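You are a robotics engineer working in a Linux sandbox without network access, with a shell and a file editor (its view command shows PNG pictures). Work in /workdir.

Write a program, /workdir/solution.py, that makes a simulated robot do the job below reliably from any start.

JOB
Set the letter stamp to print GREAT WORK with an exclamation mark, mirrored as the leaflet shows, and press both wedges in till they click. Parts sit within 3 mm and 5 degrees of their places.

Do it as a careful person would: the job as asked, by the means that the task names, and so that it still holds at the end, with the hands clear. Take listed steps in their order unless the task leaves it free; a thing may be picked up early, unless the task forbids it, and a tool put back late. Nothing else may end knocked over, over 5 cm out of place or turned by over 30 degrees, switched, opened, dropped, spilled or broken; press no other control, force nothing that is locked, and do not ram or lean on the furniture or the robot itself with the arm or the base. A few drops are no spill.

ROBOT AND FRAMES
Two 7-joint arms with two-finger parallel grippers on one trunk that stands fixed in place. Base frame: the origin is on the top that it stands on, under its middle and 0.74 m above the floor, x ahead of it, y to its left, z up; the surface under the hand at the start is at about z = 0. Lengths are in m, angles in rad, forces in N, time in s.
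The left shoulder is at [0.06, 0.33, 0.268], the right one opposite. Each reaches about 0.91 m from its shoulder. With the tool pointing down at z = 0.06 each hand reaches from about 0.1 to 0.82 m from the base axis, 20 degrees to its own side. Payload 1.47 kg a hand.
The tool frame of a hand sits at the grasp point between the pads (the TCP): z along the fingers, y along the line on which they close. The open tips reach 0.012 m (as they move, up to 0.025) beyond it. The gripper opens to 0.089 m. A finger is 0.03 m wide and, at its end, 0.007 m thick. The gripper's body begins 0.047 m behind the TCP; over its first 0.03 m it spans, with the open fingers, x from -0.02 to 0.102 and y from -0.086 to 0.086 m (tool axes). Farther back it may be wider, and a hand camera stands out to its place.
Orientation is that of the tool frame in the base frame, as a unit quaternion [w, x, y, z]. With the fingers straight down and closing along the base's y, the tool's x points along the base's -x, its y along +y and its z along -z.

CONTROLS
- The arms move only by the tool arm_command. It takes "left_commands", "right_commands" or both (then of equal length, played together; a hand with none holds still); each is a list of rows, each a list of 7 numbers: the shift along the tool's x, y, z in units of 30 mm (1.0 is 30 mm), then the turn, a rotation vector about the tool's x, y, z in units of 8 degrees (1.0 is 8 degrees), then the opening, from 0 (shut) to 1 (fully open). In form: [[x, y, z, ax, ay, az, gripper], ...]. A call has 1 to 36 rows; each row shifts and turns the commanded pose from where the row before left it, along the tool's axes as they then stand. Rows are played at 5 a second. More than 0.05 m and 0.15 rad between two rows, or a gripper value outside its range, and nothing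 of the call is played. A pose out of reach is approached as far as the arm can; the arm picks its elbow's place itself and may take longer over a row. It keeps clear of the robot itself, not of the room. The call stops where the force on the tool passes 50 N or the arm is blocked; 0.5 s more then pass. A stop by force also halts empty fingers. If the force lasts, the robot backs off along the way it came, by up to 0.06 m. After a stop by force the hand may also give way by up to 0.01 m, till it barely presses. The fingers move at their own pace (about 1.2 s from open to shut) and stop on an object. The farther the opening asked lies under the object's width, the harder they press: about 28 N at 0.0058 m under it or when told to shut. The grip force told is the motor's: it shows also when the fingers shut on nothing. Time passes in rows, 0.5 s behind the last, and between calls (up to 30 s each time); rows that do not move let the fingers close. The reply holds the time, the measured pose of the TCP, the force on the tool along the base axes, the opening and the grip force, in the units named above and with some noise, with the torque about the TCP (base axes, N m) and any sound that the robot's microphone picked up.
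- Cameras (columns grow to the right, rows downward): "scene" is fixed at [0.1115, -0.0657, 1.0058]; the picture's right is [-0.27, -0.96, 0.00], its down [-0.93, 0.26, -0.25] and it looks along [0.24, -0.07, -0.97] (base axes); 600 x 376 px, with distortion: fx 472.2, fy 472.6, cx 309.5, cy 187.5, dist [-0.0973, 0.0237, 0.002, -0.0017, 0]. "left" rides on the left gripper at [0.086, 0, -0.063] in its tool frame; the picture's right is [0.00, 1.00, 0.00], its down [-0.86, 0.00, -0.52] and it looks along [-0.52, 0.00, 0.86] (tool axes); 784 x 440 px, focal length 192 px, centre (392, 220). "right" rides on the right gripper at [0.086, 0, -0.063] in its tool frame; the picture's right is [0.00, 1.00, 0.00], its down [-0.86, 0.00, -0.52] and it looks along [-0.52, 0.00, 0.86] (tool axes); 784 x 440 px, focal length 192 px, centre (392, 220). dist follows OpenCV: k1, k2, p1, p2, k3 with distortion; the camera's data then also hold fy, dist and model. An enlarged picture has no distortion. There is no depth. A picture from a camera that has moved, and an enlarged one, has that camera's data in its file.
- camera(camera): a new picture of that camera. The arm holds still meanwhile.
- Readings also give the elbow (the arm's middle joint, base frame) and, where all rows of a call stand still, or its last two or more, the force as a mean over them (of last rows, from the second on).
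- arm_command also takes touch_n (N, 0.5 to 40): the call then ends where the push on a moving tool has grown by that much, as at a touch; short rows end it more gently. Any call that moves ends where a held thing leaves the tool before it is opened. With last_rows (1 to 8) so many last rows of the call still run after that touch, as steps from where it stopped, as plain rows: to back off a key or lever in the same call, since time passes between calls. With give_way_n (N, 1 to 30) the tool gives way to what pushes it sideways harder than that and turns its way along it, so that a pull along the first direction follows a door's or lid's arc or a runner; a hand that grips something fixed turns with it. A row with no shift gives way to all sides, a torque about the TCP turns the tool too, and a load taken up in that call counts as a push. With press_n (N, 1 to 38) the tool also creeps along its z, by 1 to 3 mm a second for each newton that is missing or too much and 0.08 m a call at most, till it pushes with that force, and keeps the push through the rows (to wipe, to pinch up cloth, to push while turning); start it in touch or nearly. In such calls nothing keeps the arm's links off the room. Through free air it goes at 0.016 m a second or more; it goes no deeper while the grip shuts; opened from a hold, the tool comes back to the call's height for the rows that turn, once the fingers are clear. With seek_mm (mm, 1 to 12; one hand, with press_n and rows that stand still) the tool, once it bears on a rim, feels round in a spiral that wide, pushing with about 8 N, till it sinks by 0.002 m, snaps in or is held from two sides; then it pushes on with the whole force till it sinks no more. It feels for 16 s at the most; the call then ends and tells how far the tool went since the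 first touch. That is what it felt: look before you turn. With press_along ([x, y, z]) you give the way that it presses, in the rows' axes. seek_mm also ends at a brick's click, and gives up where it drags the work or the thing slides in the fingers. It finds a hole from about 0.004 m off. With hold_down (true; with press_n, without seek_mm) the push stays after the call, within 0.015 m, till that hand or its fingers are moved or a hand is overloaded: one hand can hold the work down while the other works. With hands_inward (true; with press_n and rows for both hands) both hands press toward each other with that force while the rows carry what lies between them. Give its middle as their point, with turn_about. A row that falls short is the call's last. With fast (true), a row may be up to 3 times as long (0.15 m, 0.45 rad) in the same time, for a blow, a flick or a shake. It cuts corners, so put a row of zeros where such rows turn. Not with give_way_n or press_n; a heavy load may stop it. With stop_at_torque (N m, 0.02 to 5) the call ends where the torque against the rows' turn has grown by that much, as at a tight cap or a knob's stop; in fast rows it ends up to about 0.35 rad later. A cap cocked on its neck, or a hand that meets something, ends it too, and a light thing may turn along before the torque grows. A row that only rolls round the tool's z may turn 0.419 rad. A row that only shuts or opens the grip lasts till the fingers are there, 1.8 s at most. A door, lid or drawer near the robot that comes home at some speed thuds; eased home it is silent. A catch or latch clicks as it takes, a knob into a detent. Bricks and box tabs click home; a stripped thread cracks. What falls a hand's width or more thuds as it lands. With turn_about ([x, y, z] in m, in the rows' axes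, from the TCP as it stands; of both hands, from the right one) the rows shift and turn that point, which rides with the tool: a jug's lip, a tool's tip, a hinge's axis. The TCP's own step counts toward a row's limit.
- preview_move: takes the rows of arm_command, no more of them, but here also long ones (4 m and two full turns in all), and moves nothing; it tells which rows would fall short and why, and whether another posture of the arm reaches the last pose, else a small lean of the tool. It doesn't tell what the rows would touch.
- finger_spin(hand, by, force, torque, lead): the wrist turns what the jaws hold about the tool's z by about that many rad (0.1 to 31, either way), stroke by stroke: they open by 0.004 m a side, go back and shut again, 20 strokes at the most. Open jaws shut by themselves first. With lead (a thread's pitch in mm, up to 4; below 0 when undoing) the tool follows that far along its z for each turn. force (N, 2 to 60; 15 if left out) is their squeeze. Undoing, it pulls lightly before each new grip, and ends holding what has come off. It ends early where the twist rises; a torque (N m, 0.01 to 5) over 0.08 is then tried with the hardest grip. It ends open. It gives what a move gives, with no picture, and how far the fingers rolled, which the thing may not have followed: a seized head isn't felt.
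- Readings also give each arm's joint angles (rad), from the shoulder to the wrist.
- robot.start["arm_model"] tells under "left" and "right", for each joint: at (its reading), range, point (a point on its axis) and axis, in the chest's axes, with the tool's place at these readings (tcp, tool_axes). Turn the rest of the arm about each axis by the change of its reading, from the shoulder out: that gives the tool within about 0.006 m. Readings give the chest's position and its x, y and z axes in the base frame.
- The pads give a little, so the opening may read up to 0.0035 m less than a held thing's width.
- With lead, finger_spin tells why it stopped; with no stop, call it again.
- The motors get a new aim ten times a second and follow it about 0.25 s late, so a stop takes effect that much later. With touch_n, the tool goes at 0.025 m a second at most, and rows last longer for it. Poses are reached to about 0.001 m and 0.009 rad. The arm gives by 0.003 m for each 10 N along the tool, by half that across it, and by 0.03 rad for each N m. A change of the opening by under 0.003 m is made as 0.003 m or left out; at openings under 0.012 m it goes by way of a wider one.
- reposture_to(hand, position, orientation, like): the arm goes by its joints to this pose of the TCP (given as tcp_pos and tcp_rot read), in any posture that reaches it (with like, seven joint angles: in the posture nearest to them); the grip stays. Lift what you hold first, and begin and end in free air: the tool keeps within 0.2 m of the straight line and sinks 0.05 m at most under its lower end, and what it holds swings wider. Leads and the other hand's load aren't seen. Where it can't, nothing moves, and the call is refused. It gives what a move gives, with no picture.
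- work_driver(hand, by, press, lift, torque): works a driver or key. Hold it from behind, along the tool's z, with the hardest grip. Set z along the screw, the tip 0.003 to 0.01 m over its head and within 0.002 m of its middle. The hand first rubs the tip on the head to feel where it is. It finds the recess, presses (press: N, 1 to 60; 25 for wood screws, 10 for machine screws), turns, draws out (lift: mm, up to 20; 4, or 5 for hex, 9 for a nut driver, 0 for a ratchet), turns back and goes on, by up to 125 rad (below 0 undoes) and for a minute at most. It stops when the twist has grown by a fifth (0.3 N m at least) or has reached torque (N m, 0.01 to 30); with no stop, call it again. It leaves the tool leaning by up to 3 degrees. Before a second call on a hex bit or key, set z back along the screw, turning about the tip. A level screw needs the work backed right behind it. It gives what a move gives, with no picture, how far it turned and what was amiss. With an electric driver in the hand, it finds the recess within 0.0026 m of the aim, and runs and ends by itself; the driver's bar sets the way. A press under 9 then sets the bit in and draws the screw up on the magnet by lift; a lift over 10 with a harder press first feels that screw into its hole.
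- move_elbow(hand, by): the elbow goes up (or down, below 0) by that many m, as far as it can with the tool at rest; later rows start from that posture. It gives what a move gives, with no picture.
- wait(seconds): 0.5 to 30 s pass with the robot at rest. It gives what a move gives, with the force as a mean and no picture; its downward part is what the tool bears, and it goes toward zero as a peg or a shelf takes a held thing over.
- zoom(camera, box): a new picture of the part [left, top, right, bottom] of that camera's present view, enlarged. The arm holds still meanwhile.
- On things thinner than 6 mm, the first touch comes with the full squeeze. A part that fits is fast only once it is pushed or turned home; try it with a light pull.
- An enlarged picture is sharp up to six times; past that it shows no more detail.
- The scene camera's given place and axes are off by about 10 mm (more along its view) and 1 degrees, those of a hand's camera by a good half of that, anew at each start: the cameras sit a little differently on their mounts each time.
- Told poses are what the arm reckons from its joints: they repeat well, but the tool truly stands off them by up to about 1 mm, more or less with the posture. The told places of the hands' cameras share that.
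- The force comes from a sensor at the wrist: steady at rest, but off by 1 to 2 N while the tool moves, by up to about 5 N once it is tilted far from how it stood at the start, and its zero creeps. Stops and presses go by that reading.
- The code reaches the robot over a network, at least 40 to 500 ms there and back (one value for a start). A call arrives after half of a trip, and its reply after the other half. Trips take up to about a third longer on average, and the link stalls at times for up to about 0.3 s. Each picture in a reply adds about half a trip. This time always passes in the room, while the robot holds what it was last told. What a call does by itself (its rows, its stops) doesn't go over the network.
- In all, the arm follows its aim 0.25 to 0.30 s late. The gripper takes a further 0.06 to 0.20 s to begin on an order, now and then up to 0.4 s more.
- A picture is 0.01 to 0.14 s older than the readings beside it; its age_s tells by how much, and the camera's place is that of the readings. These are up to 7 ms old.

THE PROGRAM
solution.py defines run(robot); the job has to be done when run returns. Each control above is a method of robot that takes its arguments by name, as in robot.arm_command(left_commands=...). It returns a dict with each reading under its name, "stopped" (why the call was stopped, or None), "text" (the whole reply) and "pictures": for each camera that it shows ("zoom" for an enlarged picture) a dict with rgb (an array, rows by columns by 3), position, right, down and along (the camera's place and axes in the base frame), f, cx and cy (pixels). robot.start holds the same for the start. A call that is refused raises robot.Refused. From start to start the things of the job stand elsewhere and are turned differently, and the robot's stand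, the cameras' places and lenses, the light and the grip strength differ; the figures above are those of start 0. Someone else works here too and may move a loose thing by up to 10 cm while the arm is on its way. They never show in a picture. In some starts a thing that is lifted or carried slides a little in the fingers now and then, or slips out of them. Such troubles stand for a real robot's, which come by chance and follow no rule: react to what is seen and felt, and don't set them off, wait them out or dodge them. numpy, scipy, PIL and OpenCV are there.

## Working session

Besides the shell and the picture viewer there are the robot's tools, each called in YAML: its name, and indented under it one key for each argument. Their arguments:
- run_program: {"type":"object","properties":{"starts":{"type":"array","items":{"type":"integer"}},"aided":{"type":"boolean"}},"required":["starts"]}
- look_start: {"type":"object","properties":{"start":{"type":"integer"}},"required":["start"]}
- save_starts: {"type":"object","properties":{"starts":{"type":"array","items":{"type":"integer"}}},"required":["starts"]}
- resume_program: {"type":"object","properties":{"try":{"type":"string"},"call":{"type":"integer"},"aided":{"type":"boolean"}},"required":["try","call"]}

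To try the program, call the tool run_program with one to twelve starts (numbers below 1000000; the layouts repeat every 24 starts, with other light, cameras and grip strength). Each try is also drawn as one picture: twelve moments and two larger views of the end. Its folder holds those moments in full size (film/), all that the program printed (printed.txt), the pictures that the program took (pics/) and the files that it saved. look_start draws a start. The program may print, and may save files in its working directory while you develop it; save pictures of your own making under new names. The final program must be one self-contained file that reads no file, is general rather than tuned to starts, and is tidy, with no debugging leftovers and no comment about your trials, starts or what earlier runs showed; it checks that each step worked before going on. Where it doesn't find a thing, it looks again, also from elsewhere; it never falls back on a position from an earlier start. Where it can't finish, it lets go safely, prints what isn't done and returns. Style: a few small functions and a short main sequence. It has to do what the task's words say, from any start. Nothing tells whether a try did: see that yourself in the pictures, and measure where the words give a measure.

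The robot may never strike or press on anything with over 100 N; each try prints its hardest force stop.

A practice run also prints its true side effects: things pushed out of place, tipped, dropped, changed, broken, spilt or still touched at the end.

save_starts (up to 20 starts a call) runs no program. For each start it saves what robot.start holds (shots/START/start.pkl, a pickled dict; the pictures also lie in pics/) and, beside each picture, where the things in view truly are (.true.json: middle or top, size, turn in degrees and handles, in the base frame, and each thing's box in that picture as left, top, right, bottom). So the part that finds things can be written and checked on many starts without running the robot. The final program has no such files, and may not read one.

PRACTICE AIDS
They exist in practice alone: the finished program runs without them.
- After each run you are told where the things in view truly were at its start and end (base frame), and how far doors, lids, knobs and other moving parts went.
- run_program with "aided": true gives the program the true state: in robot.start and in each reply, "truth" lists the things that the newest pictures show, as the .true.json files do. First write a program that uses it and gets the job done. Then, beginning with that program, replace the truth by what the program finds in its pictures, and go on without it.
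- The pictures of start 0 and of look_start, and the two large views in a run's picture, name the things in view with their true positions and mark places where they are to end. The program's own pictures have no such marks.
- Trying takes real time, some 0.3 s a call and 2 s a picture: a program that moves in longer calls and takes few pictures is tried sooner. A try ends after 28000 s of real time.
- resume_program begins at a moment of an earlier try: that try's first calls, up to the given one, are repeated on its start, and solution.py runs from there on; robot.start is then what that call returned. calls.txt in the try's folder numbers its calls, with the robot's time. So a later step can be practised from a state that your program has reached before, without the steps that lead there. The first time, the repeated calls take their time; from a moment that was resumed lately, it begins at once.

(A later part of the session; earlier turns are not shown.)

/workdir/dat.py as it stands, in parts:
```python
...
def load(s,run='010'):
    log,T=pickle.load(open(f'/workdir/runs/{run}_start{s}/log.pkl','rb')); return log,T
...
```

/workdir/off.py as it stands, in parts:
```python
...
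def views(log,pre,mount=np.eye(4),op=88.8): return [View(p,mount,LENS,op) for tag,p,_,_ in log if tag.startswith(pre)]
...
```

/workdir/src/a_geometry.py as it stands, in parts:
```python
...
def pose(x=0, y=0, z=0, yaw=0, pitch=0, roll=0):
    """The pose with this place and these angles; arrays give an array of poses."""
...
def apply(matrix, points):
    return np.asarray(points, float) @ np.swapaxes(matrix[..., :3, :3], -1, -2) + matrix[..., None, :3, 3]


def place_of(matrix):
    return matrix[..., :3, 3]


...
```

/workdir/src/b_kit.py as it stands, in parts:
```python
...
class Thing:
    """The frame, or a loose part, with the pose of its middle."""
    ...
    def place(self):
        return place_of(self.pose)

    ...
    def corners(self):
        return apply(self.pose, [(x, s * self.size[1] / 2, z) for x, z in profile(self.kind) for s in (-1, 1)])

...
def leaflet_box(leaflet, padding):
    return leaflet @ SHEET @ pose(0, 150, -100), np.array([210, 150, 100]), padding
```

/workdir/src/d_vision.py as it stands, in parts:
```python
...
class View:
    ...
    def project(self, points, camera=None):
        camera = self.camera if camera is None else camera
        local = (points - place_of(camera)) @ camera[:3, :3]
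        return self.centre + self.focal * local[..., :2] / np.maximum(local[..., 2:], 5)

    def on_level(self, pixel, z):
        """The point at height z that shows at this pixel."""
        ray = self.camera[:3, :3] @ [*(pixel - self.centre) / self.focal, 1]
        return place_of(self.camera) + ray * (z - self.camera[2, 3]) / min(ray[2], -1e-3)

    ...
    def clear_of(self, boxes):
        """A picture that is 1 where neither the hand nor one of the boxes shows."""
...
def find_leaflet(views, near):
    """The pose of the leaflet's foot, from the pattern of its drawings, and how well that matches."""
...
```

```bash
cd /workdir && cat src/c_arm.py src/d_vision.py
```

```text
# ----------------------------------------------------------------------------------------- the arm

TIPS = 24.9                       # how far the nearly shut fingertips reach beyond the TCP
FINGER = 30                       # a finger's width
FULL_OPENING = 88.8
FAST, CARRY, SLOW, CREEP = 220, 110, 25, 6        # mm/s


def hand_balls(opening):
    """Balls (x, y, z, radius) that fill the fingers, their links, the gripper and its camera."""
    tips = TIPS - 13 * (opening / FULL_OPENING) ** 3
    balls = [(x, side * (opening / 2 + 3.5), tips - back, 4)
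             for side in (-1, 1) for x in (-11, -4, 4, 11) for back in (4, 13, 23, 34)]
    for side in (-1, 1):
        balls += [(0, side * (opening / 2 + 13), -26, 17), (0, side * (opening / 2 + 21), -48, 21),
                  (18, side * 28, -90, 24), (-18, side * 28, -90, 24)]
    balls += [(0, 0, -125, 52), (0, 0, -175, 48), (0, 0, -225, 48), (50, 0, -90, 20), (84, 0, -68, 23)]
    return np.array(balls, float)


class Chain:
    """The right arm's kinematics, worked out for many postures at once."""

    def __init__(self, start):
        model, chest = start['arm_model']['right'], np.array(start['chest position'])
        self.zero = np.array(model['at'])
        self.low, self.high = np.array(model['range']).T
        self.points = 1000 * (model['point'] + chest)
        self.axes = model['axis'] / np.linalg.norm(model['axis'], axis=1, keepdims=True)
        self.cross = np.cross(np.eye(3), self.axes[:, None])
        self.tool = compose(Rotation.from_matrix(np.transpose(model['tool_axes'])), 1000 * (model['tcp'] + chest))

    def forward(self, joints):
        """The tool's poses, and the points and directions of the joints' axes."""
        link, points, axes = np.tile(np.eye(4), (len(joints), 1, 1)), [], []
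        for point, axis, cross, angle in zip(self.points, self.axes, self.cross, (joints - self.zero).T):
            points.append(link[:, :3, :3] @ point + place_of(link))
            axes.append(link[:, :3, :3] @ axis)
            sin, cos = np.sin(angle)[:, None, None], np.cos(angle)[:, None, None]
            link[:, :3, :3] = link[:, :3, :3] @ (np.eye(3) + sin * cross + (1 - cos) * cross @ cross)
            link[:, :3, 3] = points[-1] - link[:, :3, :3] @ point
        return link @ self.tool, np.stack(points, 1), np.stack(axes, 1)

    def solve(self, joints, goals, rounds):
        """Change the joints as little as takes the tool to its goals; also tells where that worked."""
        for _ in range(rounds):
            tools, points, axes = self.forward(joints)
            turns = Rotation.from_matrix(goals[:, :3, :3] @ tools[:, :3, :3].transpose(0, 2, 1)).as_rotvec()
            error = np.concatenate([place_of(goals - tools) / 1000, 0.3 * turns], 1)
            slopes = np.concatenate([np.cross(axes, place_of(tools)[:, None] - points) / 1000, 0.3 * axes], 2)
            normal = slopes.transpose(0, 2, 1) @ slopes + 1e-4 * np.eye(6)
            step = (slopes @ np.linalg.solve(normal, error[..., None]))[..., 0]
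            joints = joints + step / np.maximum(1, np.abs(step).max(1, keepdims=True) / 0.4)
        within = ((joints > self.low + 0.05) & (joints < self.high - 0.05)).all(1)
        return joints, within & (np.linalg.norm(error, axis=1) < 2e-3)

    def postures(self, stops):
        """The plain elbow-up posture at each of these stops."""
        seeds = [[np.radians(bearing(s)), -0.4, 0, 2.3, 0, 1.2, np.radians(bearing(s) - s[3])] for s in stops]
        return self.solve(np.array(seeds), tool_pose(stops), 12)[0]

    def follow(self, joints, tools):
        """Which paths (routes, steps, 4, 4) the arm can follow, and where its forearm passes."""
        able, forearms = np.ones(len(joints), bool), []
        for goals in tools.swapaxes(0, 1):
            joints, reached = self.solve(joints, goals, 3)
            able &= reached
            _, points, axes = self.forward(joints)
            forearms.append(points[:, 4:5] - axes[:, 4:5] * np.array([0, 100, 200, 300])[:, None])
        return able, np.concatenate(forearms, 1)


def read_tool(reply, hand='right'):
    w, x, y, z = reply[hand + '_tcp_rot']
    return compose(Rotation.from_quat([x, y, z, w]), 1000 * np.array(reply[hand + '_tcp_pos']))


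def rows_through(tools, opening):
    steps = np.linalg.inv(tools[:-1]) @ tools[1:]
    turns = Rotation.from_matrix(steps[:, :3, :3]).as_rotvec(degrees=True)
    return np.c_[place_of(steps) / 30, turns / 8, np.full(len(steps), opening / FULL_OPENING)].tolist()


def reposture(robot, hand, stop, like):
    x, y, z, w = Rotation.from_matrix(tool_pose(stop)[:3, :3]).as_quat()
    return robot.reposture_to(hand=hand, position=[v / 1000 for v in stop[:3]], orientation=[w, x, y, z],
                              like=list(like))


def park_left_arm(robot):
    """Straight up, then back to beside its own shoulder."""
    tool = read_tool(robot.start, 'left')
    lift = np.linspace(0, max(450 - tool[2, 3], 1), 12)
    robot.arm_command(left_commands=rows_through(pose(z=lift) @ tool, FULL_OPENING))
    reposture(robot, 'left', (240, 520, 450, 0, 0), (-0.8, -0.5, 0, 1.9, 0, 1.7, -0.8))


class Arm:
    """The right arm.  It keeps the commanded stop (aim) beside the last readings."""

    def __init__(self, robot):
        self.robot, self.chain, self.opening = robot, Chain(robot.start), FULL_OPENING
        self.note(robot.start)
        self.aim = stop_of(self.tool)

    def note(self, reply):
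        self.reply, self.tool, self.width = reply, read_tool(reply), 1000 * reply['right_width']
        self.joints = np.array(reply['right_joint angles'])

    def jump(self, stop):
        """Go by the joints to a stop high above the table."""
        self.note(reposture(self.robot, 'right', stop, self.chain.postures([stop])[0]))
        self.aim = np.array(stop, float)

    def play(self, rows, **options):
        for first in range(0, len(rows), 36):
            self.note(self.robot.arm_command(right_commands=rows[first:first + 36], **options))
            if self.reply['stopped']:
                self.aim = stop_of(self.tool)
                return False
        return True

    def move(self, *stops, speed=FAST, **options):
        """Go through the stops in straight lines; False if something stopped the arm."""
        path = steps_along([self.aim, *stops], speed / 5, 8)
        self.aim = path[-1]
        return len(path) == 1 or self.play(rows_through(tool_pose(path), self.opening), **options)

    def grip(self, opening):
        self.opening = opening
        return self.play([[0] * 6 + [opening / FULL_OPENING]] * 2)


# ------------------------------------------------------------------------------------------ seeing

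class View:
    """A picture of the hand's camera, with the camera's pose and the hand in front of it."""

    def __init__(self, picture, mount, lens, opening):
        axes = Rotation.from_matrix(np.transpose([picture['right'], picture['down'], picture['along']]))
        self.told = compose(axes, 1000 * np.array(picture['position']))
        self.camera, self.tool = self.told @ mount, self.told @ np.linalg.inv(lens)
        self.focal, self.centre = picture['f'], np.array([picture['cx'], picture['cy']]) - 0.5
        self.image = cv2.GaussianBlur(picture['rgb'].astype(np.float32), (0, 0), 0.8)
        self.hand = [(self.tool @ pose(*ball[:3]), ball[3], 0) for ball in hand_balls(opening)[:-5]]

    def project(self, points, camera=None):
        camera = self.camera if camera is None else camera
        local = (points - place_of(camera)) @ camera[:3, :3]
        return self.centre + self.focal * local[..., :2] / np.maximum(local[..., 2:], 5)

    def on_level(self, pixel, z):
        """The point at height z that shows at this pixel."""
        ray = self.camera[:3, :3] @ [*(pixel - self.centre) / self.focal, 1]
        return place_of(self.camera) + ray * (z - self.camera[2, 3]) / min(ray[2], -1e-3)

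    def scale(self, point):
        """Pixels per mm at this point."""
        return self.focal / max((point - place_of(self.camera)) @ self.camera[:3, 2], 5)

    def clear_of(self, boxes):
        """A picture that is 1 where neither the hand nor one of the boxes shows."""
        mask = np.ones(self.image.shape[:2], np.float32)
        for where, half, padding in [*self.hand, *boxes]:
            corners = self.project(apply(where, CUBE * (half + padding)))
            cv2.fillConvexPoly(mask, cv2.convexHull(corners.astype(np.int32)), 0)
        return mask


def sample(image, pixels, border=cv2.BORDER_CONSTANT):
    return cv2.remap(image, pixels.astype(np.float32), None, cv2.INTER_LINEAR, borderMode=border)


def find_oblong(views, kind, hidden, slack):
    """Search the table for the four top edges of the frame or the bar; slack allows for unsure views."""
    length, width, height = SIZES[kind]
    cell, middle = 2, np.array([330, -180])
    grid = np.stack(np.meshgrid(*[np.arange(-560, 560, cell)] * 2), -1)
    level = np.dstack([grid + middle, np.full(grid.shape[:2], height)])
    flats = []
    for view in views:
        pixels = view.project(level)
        shade = cv2.GaussianBlur(np.log(sample(view.image, pixels).mean(2) + 15), (0, 0), 0.6)
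        seen = cv2.erode(sample(view.clear_of(hidden), pixels), np.ones((7, 7))) > 0.99
        flats.append(np.dstack([*np.clip(np.gradient(shade), -0.12, 0.12)[::-1] * seen, seen]).astype(np.float32))
    best = (-1, None)
    for yaw in np.arange(-180, 0, 2.0):
        turn = pose(yaw=yaw)[:2, :2]
        pixels = (grid @ turn.T + 560) / cell
        sums = np.zeros((4,) + grid.shape[:2], np.float32)
        for flat in flats:
            turned = sample(flat, pixels)
            for axis, span in enumerate([(1, int(width / cell) | 1), (int(length / cell) | 1, 1)]):
                slope = np.abs(cv2.blur(turned[..., :2] @ turn[:, axis].astype(np.float32), span))
                sums[axis] += cv2.dilate(slope, np.ones((slack, slack)))
                sums[axis + 2] += cv2.blur(turned[..., 2], span)
        ends, flanks = sums[:2] / (sums[2:] + 0.5)
        along, across = round(length / 2 / cell), round(width / 2 / cell)
        flanks = np.roll(flanks, across, 0) * np.roll(flanks, -across, 0)
        beyond = np.maximum(np.roll(flanks, 2 * along, 1), np.roll(flanks, -2 * along, 1))
        score = np.maximum(flanks - beyond, 0) * np.sqrt(np.roll(ends, along, 1) * np.roll(ends, -along, 1))
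        peak = np.unravel_index(score.argmax(), score.shape)
        if score[peak] > best[0]:
            best = score[peak], resting(kind, *turn @ grid[peak] + middle, pose(yaw=yaw))
    return best[1], best[0] ** (1 / 3)


def find_leaflet(views, near):
    """The pose of the leaflet's foot, from the pattern of its drawings, and how well that matches."""
    spots = np.stack(np.meshgrid(np.arange(-195, 200, 13), np.arange(10, 260, 13), [0]), -1).reshape(-1, 3)
    pattern = sum(dark * np.clip(np.min((45, 27) - np.abs(spots[:, :2] - (u, v)), 1) / 10, 0, 1)
                  for u, v, dark in DRAWINGS)
    match = 0
    for step, turn, count in ((12, 5, 12), (4, 2, 4), (1.5, 0.5, 4)):
        x, y, yaw = np.meshgrid(*[np.arange(-count, count + 1)] * 2, np.arange(-5, 6))
        poses = near @ pose(step * x.ravel(), step * y.ravel(), 0, turn * yaw.ravel())
        points, scores, weights = apply(poses @ SHEET, spots).astype(np.float32), 0, 0
        for view in views:
            shade = np.log(view.image.mean(2) + 15)
            shade = cv2.GaussianBlur(shade, (0, 0), 25) - cv2.GaussianBlur(shade, (0, 0), 2.5)
            shade, seen = np.moveaxis(sample(np.dstack([shade, view.clear_of([])]), view.project(points)), -1, 0)
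            count = seen.sum(1, keepdims=True) + 1
            a, b = (seen * (v - (seen * v).sum(1, keepdims=True) / count) for v in (shade, pattern))
            scores += count[:, 0] * (a * b).sum(1) / np.sqrt((a * a).sum(1) * (b * b).sum(1) + 1e-3)
            weights += count[:, 0]
        scores = scores / (weights + 100)
        near, match = poses[scores.argmax()], scores.max()
    return near, match


def edge_points(thing, view, outline_only=False):
    """Points on those edges of a thing that face the camera, and the edges' directions, in its own axes."""
    eye = apply(np.linalg.inv(thing.pose), [place_of(view.camera)])[0]
    points, directions, spacing = [], [], 1.2 if thing.size[0] < 100 else 2.5
    for start, end, *faces in edges_of(thing.kind, thing.upright):
        length = np.linalg.norm(end - start)
        if sum(face @ (eye - start) > 0 for face in faces) in ((1,) if outline_only else (1, 2)):
            count = max(round(length / spacing), 1)
            points += [start + (end - start) * (k + 1) / (count + 1) for k in range(count)]
            directions += [(end - start) / length] * count
    return np.array(points), np.array(directions)


def match_edges(thing, view, mask, reach):
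    """Look across the thing's edges, up to reach mm, for the edges in the picture."""
    points, directions = edge_points(thing, view, outline_only=reach > 3)
    pixels = view.project(apply(thing.pose, points))
    along = view.project(apply(thing.pose, points + directions)) - pixels
    along /= np.linalg.norm(along, axis=1, keepdims=True) + 1e-9
    across, span = along[:, ::-1] * (1, -1), max(round(reach * view.scale(thing.place)), 2)
    offsets = np.arange(-span - 2, span + 3)
    lines = pixels[:, None] + offsets[:, None] * across[:, None]
    strip = np.mean([sample(view.image, lines + k * along[:, None]) for k in (-2, 0, 2)], 0)
    slopes = np.linalg.norm(strip[:, 2:] - strip[:, :-2], axis=2)
    best = (slopes * np.exp(-0.5 * (offsets[1:-1] / span) ** 2))[:, 1:-1].argmax(1) + 1
    before, peak, after = (slopes[np.arange(len(best)), best + k] for k in (-1, 0, 1))
    shift = offsets[best + 1] + np.clip(0.5 * (after - before) / np.maximum(2 * peak - before - after, 1e-6), -1, 1)
    seen = sample(mask, lines).min(1) > 0.99
    found = (peak >= np.maximum(before, after)) & (peak > 3.5)
    return points[seen], (pixels + shift[:, None] * across)[seen], across[seen], found[seen]


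def fit(thing, views, spread, hidden=(), reaches=(2.5, 1.2, 0.7), axes=np.eye(4)):
    """Move the thing till its edges lie on those in the pictures; gives the share that then do.

    spread tells how far it may move: along and about the axes, as (x, y, z, yaw, pitch, roll).
    With twelve numbers, the camera's place on the hand is found with it.
    """
    spread = np.r_[spread, np.zeros(6)][:12]
    free, pivot = np.flatnonzero(spread), compose(Rotation.from_matrix(axes[:3, :3]), thing.place)
    local, cameras = np.linalg.inv(pivot) @ thing.pose, [view.camera for view in views]
    masks, change = [view.clear_of(hidden) for view in views], np.zeros(12)

    def misses(change):
        where, mount = pivot @ pose(*change[:6]) @ local, pose(*change[6:])
        return np.concatenate([((view.project(apply(where, points), camera @ mount) - pixels) * across).sum(1)
                               / view.scale(thing.place)
                               for view, camera, (points, pixels, across, _) in zip(views, cameras, matches)])

    for reach in reaches:
        matches = [match_edges(thing, view, mask, reach) for view, mask in zip(views, masks)]
        found = np.concatenate([match[3] for match in matches])
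        for _ in range(5):
            miss = misses(change)
            slopes = np.stack([misses(change + 0.01 * np.eye(12)[k]) - miss for k in free], 1) / 0.01
            weighted = slopes.T * found / reach ** 2 / (1 + (miss / (0.1 + reach / 6)) ** 2)
            change[free] -= np.linalg.solve(weighted @ slopes + np.diag(spread[free] ** -2.0),
                                            weighted @ miss + change[free] / spread[free] ** 2)
        thing.pose = pivot @ pose(*change[:6]) @ local
        for view, camera in zip(views, cameras):
            view.camera = camera @ pose(*change[6:])
    return (found & (np.abs(misses(change)) < 0.35)).sum() / (len(found) + 10)
```

```bash
cd /workdir && cat src/x_collect.py dat.py off.py t9.py t8.py
```

```text
import pickle, time
CAM = compose(Rotation.from_matrix(np.array([[0,1,0],[-0.8567,0,-0.5158],[-0.5158,0,0.8567]]).T),[86,0,-63])
def looking(target,yaw,pitch,dist):
    T=tool_pose([0,0,0,yaw,pitch]); C=T@CAM
    T[:3,3]=np.array(target)-dist*C[:3,2]-C[:3,3]
    return stop_of(T)
def zoom(robot,arm,P,k,tag,log):
    v=apply(np.linalg.inv(arm.tool@CAM),[P])[0]; u=np.array([392,220])+192.4*v[:2]/v[2]; h=np.array([392,220])/k
    u=np.clip(u,h,[784,440]-h)
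    p=robot.zoom(camera='right',box=[*(u-h),*(u+h)])
    log.append((tag,p['pictures']['zoom'],arm.reply,p.get('truth')))
    return p
def run(robot):
    log=[]; t0=time.time()
    park_left_arm(robot); arm=Arm(robot)
    arm.move(raised(arm.aim,max(360-arm.aim[2],0)))
    truth={}
    def learn(p):
        for t in p.get('truth') or []: truth[(t['name'],tuple(t['centre']))]=t
    learn(robot.start)
    for i,(tg,yaw,pitch) in enumerate([((330,-360,0),-90,-25),((330,-180,0),0,-28),((320,-40,0),90,-25),((250,-190,0),170,-22)]):
        assert looking(tg,yaw,pitch,400)[2]>300; arm.jump(looking(tg,yaw,pitch,400)); print(np.round(arm.aim),arm.joints,arm.reply['t'],arm.reply['stopped'])
        p=robot.camera(camera='right'); log.append((f'wide{i}',p['pictures']['right'],arm.reply,p.get('truth'))); learn(p)
        p=robot.zoom(camera='right',box=[157,16,627,280]); log.append((f'mid{i}',p['pictures']['zoom'],arm.reply,p.get('truth'))); learn(p)
        c=place_of(arm.tool@CAM); n=0
        for t in list(truth.values()):
            P=1000*np.array(t['centre']); v=apply(np.linalg.inv(arm.tool@CAM),[P])[0]
            if ('block' in t['name'] or 'wedge' in t['name'] or t['name']=='line bar') and np.hypot(*(P-c)[:2])<(420 if 'block' not in t['name'] else 300) and v[1]/v[2]<0.2 and (t.get('n',0)<1 or 'block' not in t['name']):
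                t['n']=1; truth[(t['name'],tuple(t['centre']))]=t
                if (t['name'],tuple(t['centre'])) in done and 'block' in t['name']: continue
                done.add((t['name'],tuple(t['centre'])))
                zoom(robot,arm,P,4 if t['name']=='line bar' else 6,f"part{i}:{t['name']}:{P}",log)
    F=[1000*np.array(t['centre']) for t in truth.values() if t['name']=='letter frame'][0]
    arm.jump(stop_of(tool_pose([300,-150,280,-90,0])))
    for yaw,pitch,dist in((-90,0,190),(0,-25,200),(90,0,190),(160,10,220)):
        arm.move(looking(F,yaw,pitch,dist)); print(np.round(arm.aim),np.round(place_of(arm.tool)),arm.joints,arm.reply['t'],arm.reply['stopped'])
        zoom(robot,arm,F,2,f'cal{yaw}',log)
    arm.move(raised(arm.aim,150))
    pickle.dump((log,list(truth.values())),open('log.pkl','wb'))
    print('real',time.time()-t0)
done=set()
import pickle,glob,numpy as np,cv2
def load(s,run='010'):
    log,T=pickle.load(open(f'/workdir/runs/{run}_start{s}/log.pkl','rb')); return log,T
def sheet(ims,cols,out,scale=1,labels=None):
    ims=[np.ascontiguousarray(i[:,:,::-1]) if i.ndim==3 else cv2.cvtColor(i,cv2.COLOR_GRAY2BGR) for i in ims]
    ims=[cv2.resize(i,None,fx=scale,fy=scale,interpolation=cv2.INTER_AREA) for i in ims]
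    h=max(i.shape[0] for i in ims); w=max(i.shape[1] for i in ims)
    M=np.zeros((h*((len(ims)+cols-1)//cols),w*cols,3),np.uint8)
    for k,i in enumerate(ims):
        if labels: cv2.putText(i,str(labels[k]),(3,12),0,0.42,(0,255,255),1)
        M[k//cols*h:k//cols*h+i.shape[0],k%cols*w:k%cols*w+i.shape[1]]=i
    cv2.imwrite('/workdir/v/'+out,M)
S=[1,2,3,5,6,7,8,9]
import time
from dat import *
G={}
exec(''.join(open(f'/workdir/src/{f}.py').read() for f in('a_geometry','b_kit','c_arm','d_vision')),globals())
np.set_printoptions(precision=2,suppress=True,linewidth=200)
LENS = compose(Rotation.from_matrix(np.array([[0,1,0],[-0.8567,0,-0.5158],[-0.5158,0,0.8567]]).T),[86,0,-63])
def views(log,pre,mount=np.eye(4),op=88.8): return [View(p,mount,LENS,op) for tag,p,_,_ in log if tag.startswith(pre)]
def tr(T,name): return [np.array([*np.array(t['centre'])*1000,t['yaw']]) for t in T if t['name']==name]
def overlay(view,things,gain=1.3,hidden=()):
    im=np.clip(view.image*gain,0,255).astype(np.uint8)
    m=view.clear_of(hidden); im[m<.5]=(im[m<.5]*0.6+np.array([0,0,60])).astype(np.uint8)
    for t in things:
        p,_=edge_points(t,view)
        for q in view.project(apply(t.pose,p)): cv2.circle(im,(int(round(q[0])),int(round(q[1]))),0,(0,255,0),1)
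    return im
def six(T): return np.r_[T[:3,3],Rotation.from_matrix(T[:3,:3]).as_euler('ZYX',degrees=True)]
from off import *
M=pickle.load(open('mounts.pkl','rb')); ims=[]
def tints(view):
    logs=np.log(cv2.GaussianBlur(view.image,(0,0),0.7)+12); tint=logs[...,::2]-logs[...,1:2]
    shade=logs.mean(2); red,blue=np.moveaxis(tint-np.median(tint[shade>np.percentile(shade,85)-0.5],0),-1,0)
    r=np.clip((red-0.3)/0.25,0,1); ink=np.clip((blue-0.1)/0.3,0,1)*(1-r); wood=np.clip((red-blue-0.08)/0.2,0,1)*(1-r)
    return np.dstack([r,wood,ink])
for s,k in ((5,0),(5,3),(3,3),(6,3),(1,2),(9,1)):
    log,T=load(s); v=views(log,'mid',M[s][0])[k]
    ims+=[v.image.astype(np.uint8),(tints(v)*255).astype(np.uint8)]
for s in (5,6):
    log,T=load(s)
    for v in views(log,'part',M[s][0])[2:6:2]: ims+=[v.image.astype(np.uint8),(tints(v)*255).astype(np.uint8)]
sheet(ims,4,'m1.png',.6)
from off import *
import sys
ims=[];M={}; rng=np.random.default_rng(0)
for s in S:
    log,T=load(s); V=views(log,'mid'); t0=time.time()
    f0,sc=find_oblong([V[1],V[3]],'frame',[],7)
    res=[]
    for k in range(8):
        m0=np.eye(4) if k==0 else M[s][0]@pose(*rng.normal(size=6)*(6,6,10,.6,.6,.6))
        f=Thing('frame',f0.pose.copy())
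        C=views(log,'cal',m0); V=views(log,'mid',m0); W=[V[1],V[3]]
        for R in ((20,14,10,6,4,2.5,2.5,2.5,1.5,1.5,1,0.7),):
            q=fit(f,C+W,(10,10,0.5,2,0,0,7,7,12,.6,.6,.6),reaches=R) if k==0 else fit(f,C+W,(10,10,0.5,2,0,0,7,7,12,.6,.6,.6),reaches=R)
        m=np.linalg.inv(C[0].told)@C[0].camera; res.append(q)
        if k==0 or q>best: M[s]=(m,f.pose); best=q
    print(s,np.array(res),six(M[s][1])[:4]-np.r_[tr(T,'letter frame')[0][:2],RIM/2,-90],six(M[s][0]))
pickle.dump(M,open('mounts.pkl','wb'))
```

```bash
cd /workdir && cat truth.py && ls shots runs runs/010_start5 && python3 -c "
import json,glob
f=sorted(glob.glob('shots/5/pics/*right.true.json')+glob.glob('shots/5/pics/*scene.true.json'))
print(f)
for t in json.load(open(f[-1])): print(t)
" | cut -c1-300
```

```text
import json,pickle,numpy as np
def things(s):
    T={}
    for c in ('scene','left','right'):
        for t in json.load(open(f'/workdir/shots/{s}/pics/000_{c}.true.json'))['things']: T[(t['name'],tuple(t['centre']))]=t
    return list(T.values())
runs:
002_start0
003_start0
004_start0
005_start0
006_start0
007_start0
008_start0
009_start11
009_start5
010_start1
010_start2
010_start3
010_start5
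010_start6
010_start7
010_start8
010_start9

runs/010_start5:
calls.txt
film
film.png
log.pkl
pics
printed.txt
solution.py

shots:
0
1
10
11
2
3
4
5
6
7
8
9
['shots/5/pics/000_right.true.json', 'shots/5/pics/000_scene.true.json']
time_s
things
```

View /workdir/v/m1.png

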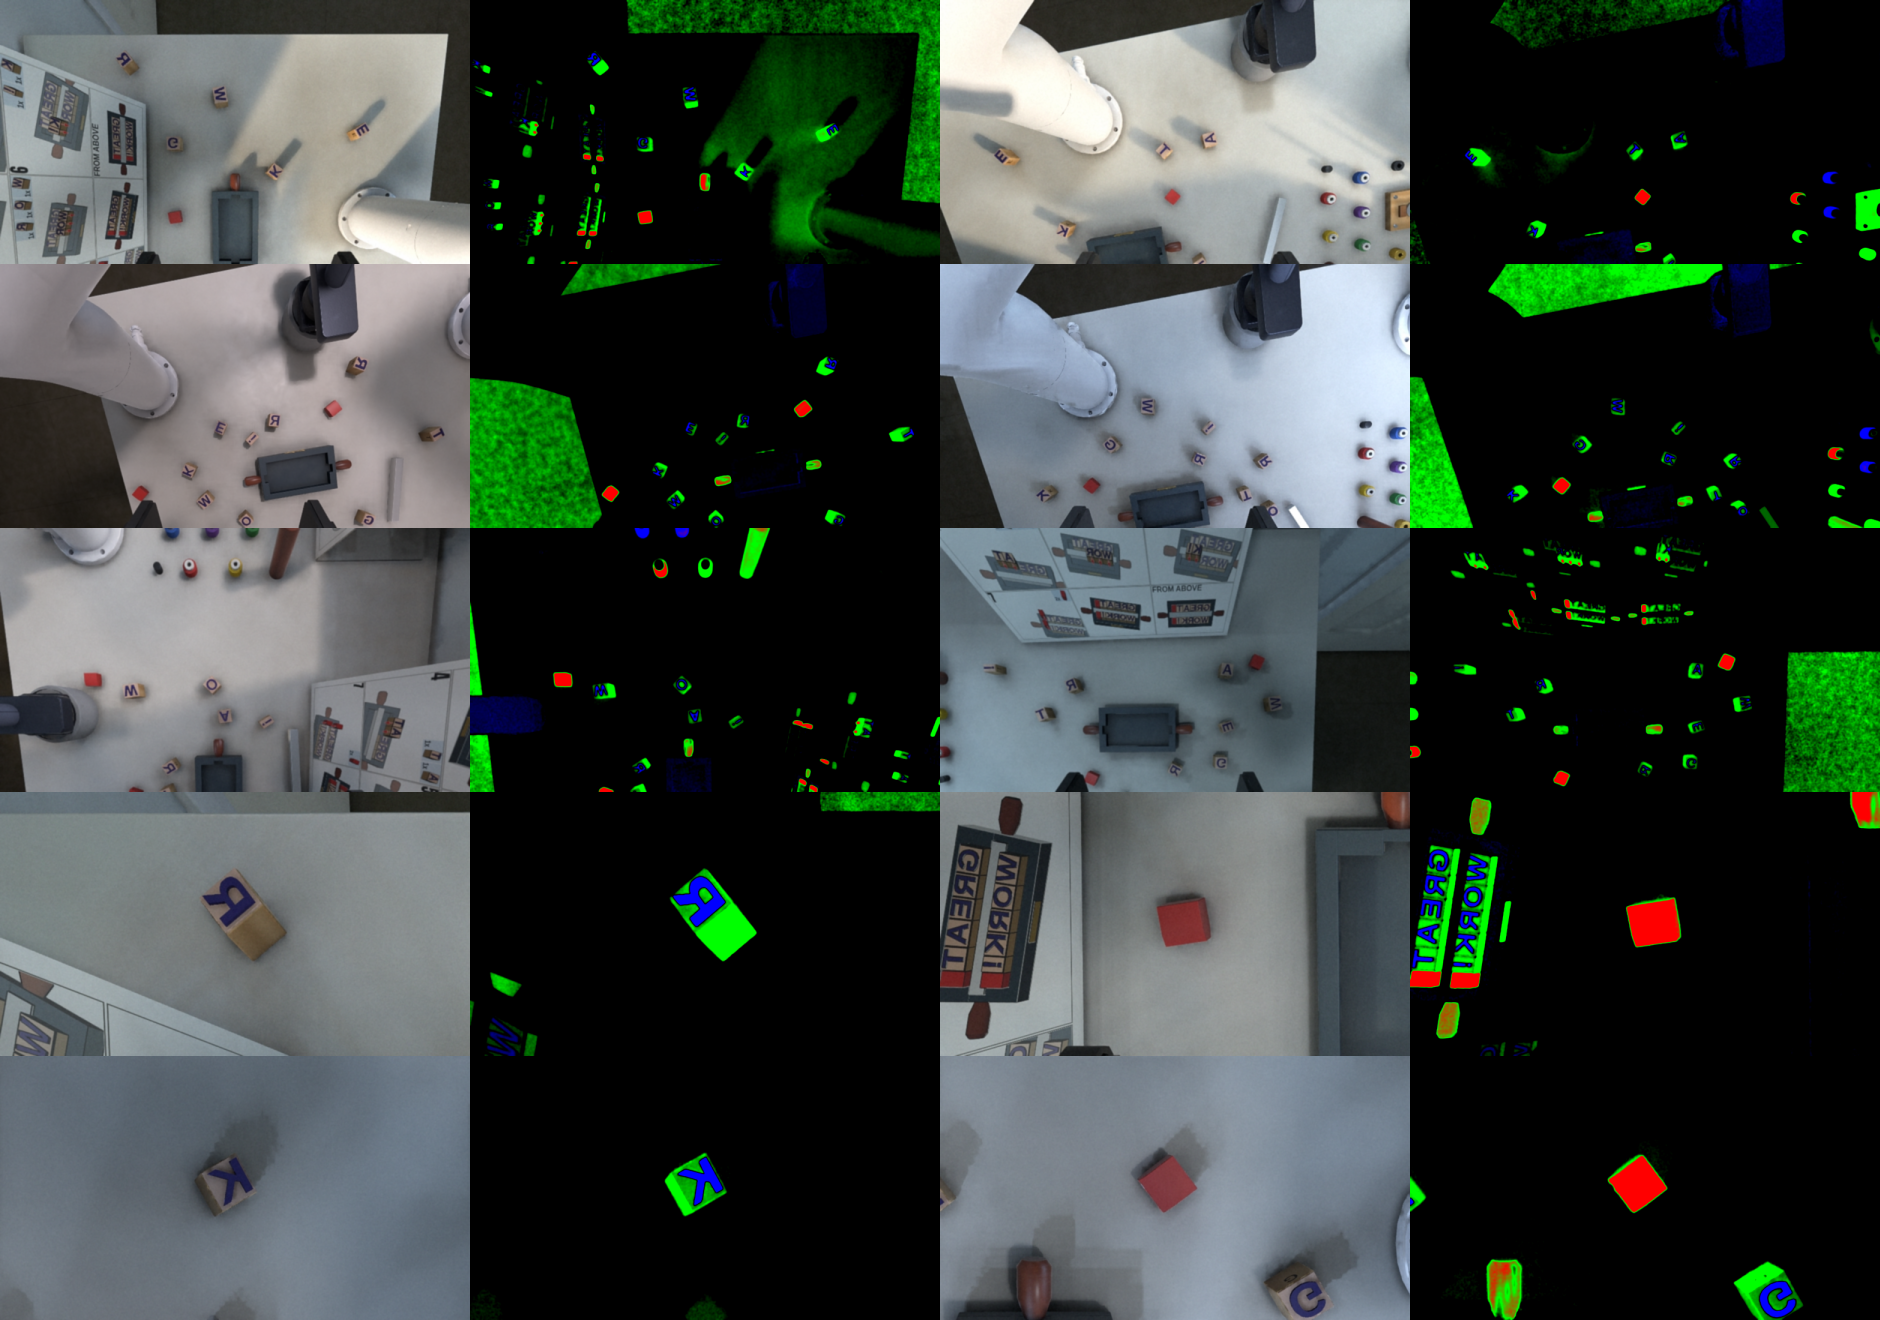

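View /workdir/start0/pics/000_scene.png

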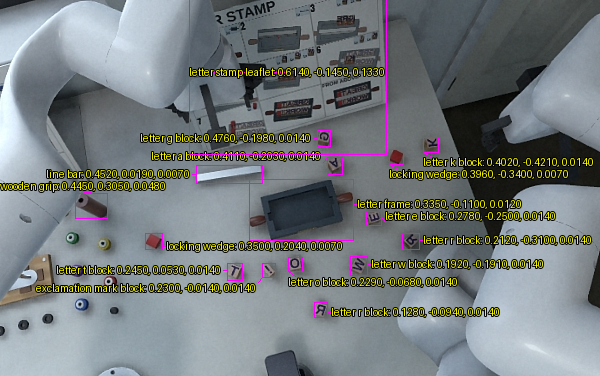

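```bash
cd /workdir && cat > src/e_parts.py <<'EOF'


def tints(view, size):
    """How red, wooden and inky the pixels are, against the colour that prevails within size pixels."""
    logs = np.log(cv2.GaussianBlur(view.image, (0, 0), 0.7) + 12)
    tint = logs - logs[..., 1:2]
    coarse = np.clip(128 + 200 * tint[::4, ::4], 0, 255).astype(np.uint8)
    usual = cv2.resize(cv2.medianBlur(coarse, int(size / 4) | 1), tint.shape[1::-1]).astype(np.float32)
    red, _, blue = np.moveaxis(tint - (usual - 128) / 200, -1, 0)
    wedge = np.clip((red - 0.3) / 0.25, 0, 1)
    wood, ink = np.clip((red - blue - 0.06) / 0.18, 0, 1), np.clip((blue - 0.08) / 0.25, 0, 1)
    return np.dstack([wedge, wood * (1 - wedge), ink * (1 - wedge)])


def coloured_spots(view, hidden):
    """The places where something small and coloured shows, the plainest first."""
    colour = tints(view, 90).sum(2) * view.clear_of(hidden)
    blobs = cv2.GaussianBlur(colour, (0, 0), 4.5) - cv2.GaussianBlur(colour, (0, 0), 13)
    peaks = np.argwhere((blobs > 0.08) & (blobs == cv2.dilate(blobs, np.ones((21, 21)))))
    return [view.on_level(peak[::-1], 15) for peak in sorted(peaks, key=lambda peak: -blobs[tuple(peak)])]


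def painted(thing, view, corner, shrink, size):
    """The tints that a part would give in a shrunken square of the picture."""
    def pixels(points):
        return np.round(16 * (view.project(points) - corner) / shrink).astype(np.int32)

    picture = np.zeros((size, size, 3), np.uint8)
    colour = (255, 0, 0) if thing.kind == 'wedge' else (0, 255, 0)
    cv2.fillConvexPoly(picture, cv2.convexHull(pixels(thing.corners())), colour, shift=4)
    if thing.kind in GLYPHS and (place_of(view.camera) - thing.place) @ thing.pose[:3, 2] > thing.size[2] / 2:
        for level in thing.size[2] / 2 + np.array([0, RELIEF]):
            outlines = [pixels(apply(thing.pose, np.insert(line, 2, level, 1))) for line in GLYPHS[thing.kind]]
            cv2.fillPoly(picture, outlines, (0, 0, 255), shift=4)
    return picture.astype(np.float32) / 255
EOF
sed -i "s/'d_vision')/'d_vision','e_parts')/" off.py
cat > t10.py <<'EOF'
from off import *
M=pickle.load(open('mounts.pkl','rb')); ims=[]
for s in S:
    log,T=load(s); V=views(log,'mid',M[s][0]); fr=Thing('frame',M[s][1])
    lf,q=find_leaflet(V[:3],fr.pose@pose(0,180,-RIM/2))
    parts=[(t['name'],np.array(t['centre'])*1000) for t in T if 'block' in t['name'] or 'wedge' in t['name']]
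    seen={i:[] for i in range(len(parts))}; fp=[]
    for k,v in enumerate(V):
        sp=coloured_spots(v,[fr.box(3),leaflet_box(lf,3)])
        sp=[p for p in sp if p[0]>-60 and -375<p[1]-fr.place[1]<400 and np.hypot(*(p-place_of(v.camera))[:2])<400]
        n=0
        for p in sp:
            d=[np.hypot(*(p-c)[:2]) for _,c in parts]; i=int(np.argmin(d))
            if d[i]<20: seen[i].append((k,round(d[i])))
            else: fp.append((k,*np.round(p[:2]).astype(int).tolist()))
    print(s,len(parts),[ (parts[i][0],parts[i][1],seen[i]) for i in seen if len(seen[i])<2],'FP',fp)
EOF
python3 t10.py
```

```text
1 12 [] FP [(0, 434, -532), (0, 663, -512), (1, 456, -523), (3, 29, -527), (3, 8, -5), (3, 29, 81), (3, -15, 4)]
2 12 [('letter r block', array([ 120., -220.,   14.]), [(3, 9)])] FP [(0, -39, -468), (1, 478, -481), (1, 373, -473), (2, -6, 22), (3, 54, -480), (3, 30, 78), (3, -13, 4)]
3 12 [('letter e block', array([ 167., -200.,   14.]), [(3, 3)])] FP [(1, 459, -432), (1, 379, -424), (2, 394, 340), (2, 321, 340), (2, 244, 339), (2, -8, 28), (3, 72, -430), (3, -16, 3), (3, 310, -426), (3, 30, 77), (3, -56, -6), (3, 341, -64)]
5 12 [('letter t block', array([ 142., -199.,   14.]), [(3, 7)]), ('letter o block', array([ 468., -207.,   14.]), [(1, 9)]), ('letter r block', array([ 533., -621.,   14.]), [(0, 12)])] FP [(0, 462, -677), (0, -58, -395), (0, 333, -448), (1, 338, -440), (2, -11, -26), (3, -18, 4), (3, 29, 82)]
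6 12 [('letter w block', array([ 124., -215.,   14.]), [(3, 9)])] FP [(0, 453, -582), (1, 438, 189), (1, 267, -569), (1, 325, -569), (1, 352, -567), (2, 491, 99), (2, 449, 79), (3, 387, 48), (3, 425, 64), (3, -16, 1), (3, 31, 76), (3, 7, -3)]
7 12 [('letter r block', array([  43., -181.,   14.]), [(3, 10)]), ('locking wedge', array([ 131., -139.,    7.]), [(3, 1)])] FP [(1, 451, -430), (3, 73, -428), (3, 291, -427), (3, -14, 5), (3, -56, -5), (3, 33, 74), (3, 341, -51), (3, 10, -2)]
8 12 [('letter r block', array([ 130., -227.,   14.]), [(3, 7)])] FP [(0, 664, -415), (1, 457, -434), (1, 662, -408), (1, 230, -39), (1, 207, -425), (2, 393, 333), (2, 320, 333), (2, 242, 333), (2, -7, -58), (3, 74, -431), (3, -17, -1), (3, -55, -6), (3, 10, -1), (3, 38, 71), (3, 342, -48)]
9 12 [('letter k block', array([ 169., -236.,   14.]), [(3, 4)])] FP [(0, -42, -467), (1, 475, -483), (1, 203, -477), (3, 55, -479), (3, 392, -124), (3, 398, -91), (3, -17, 2), (3, 33, 71)]
```

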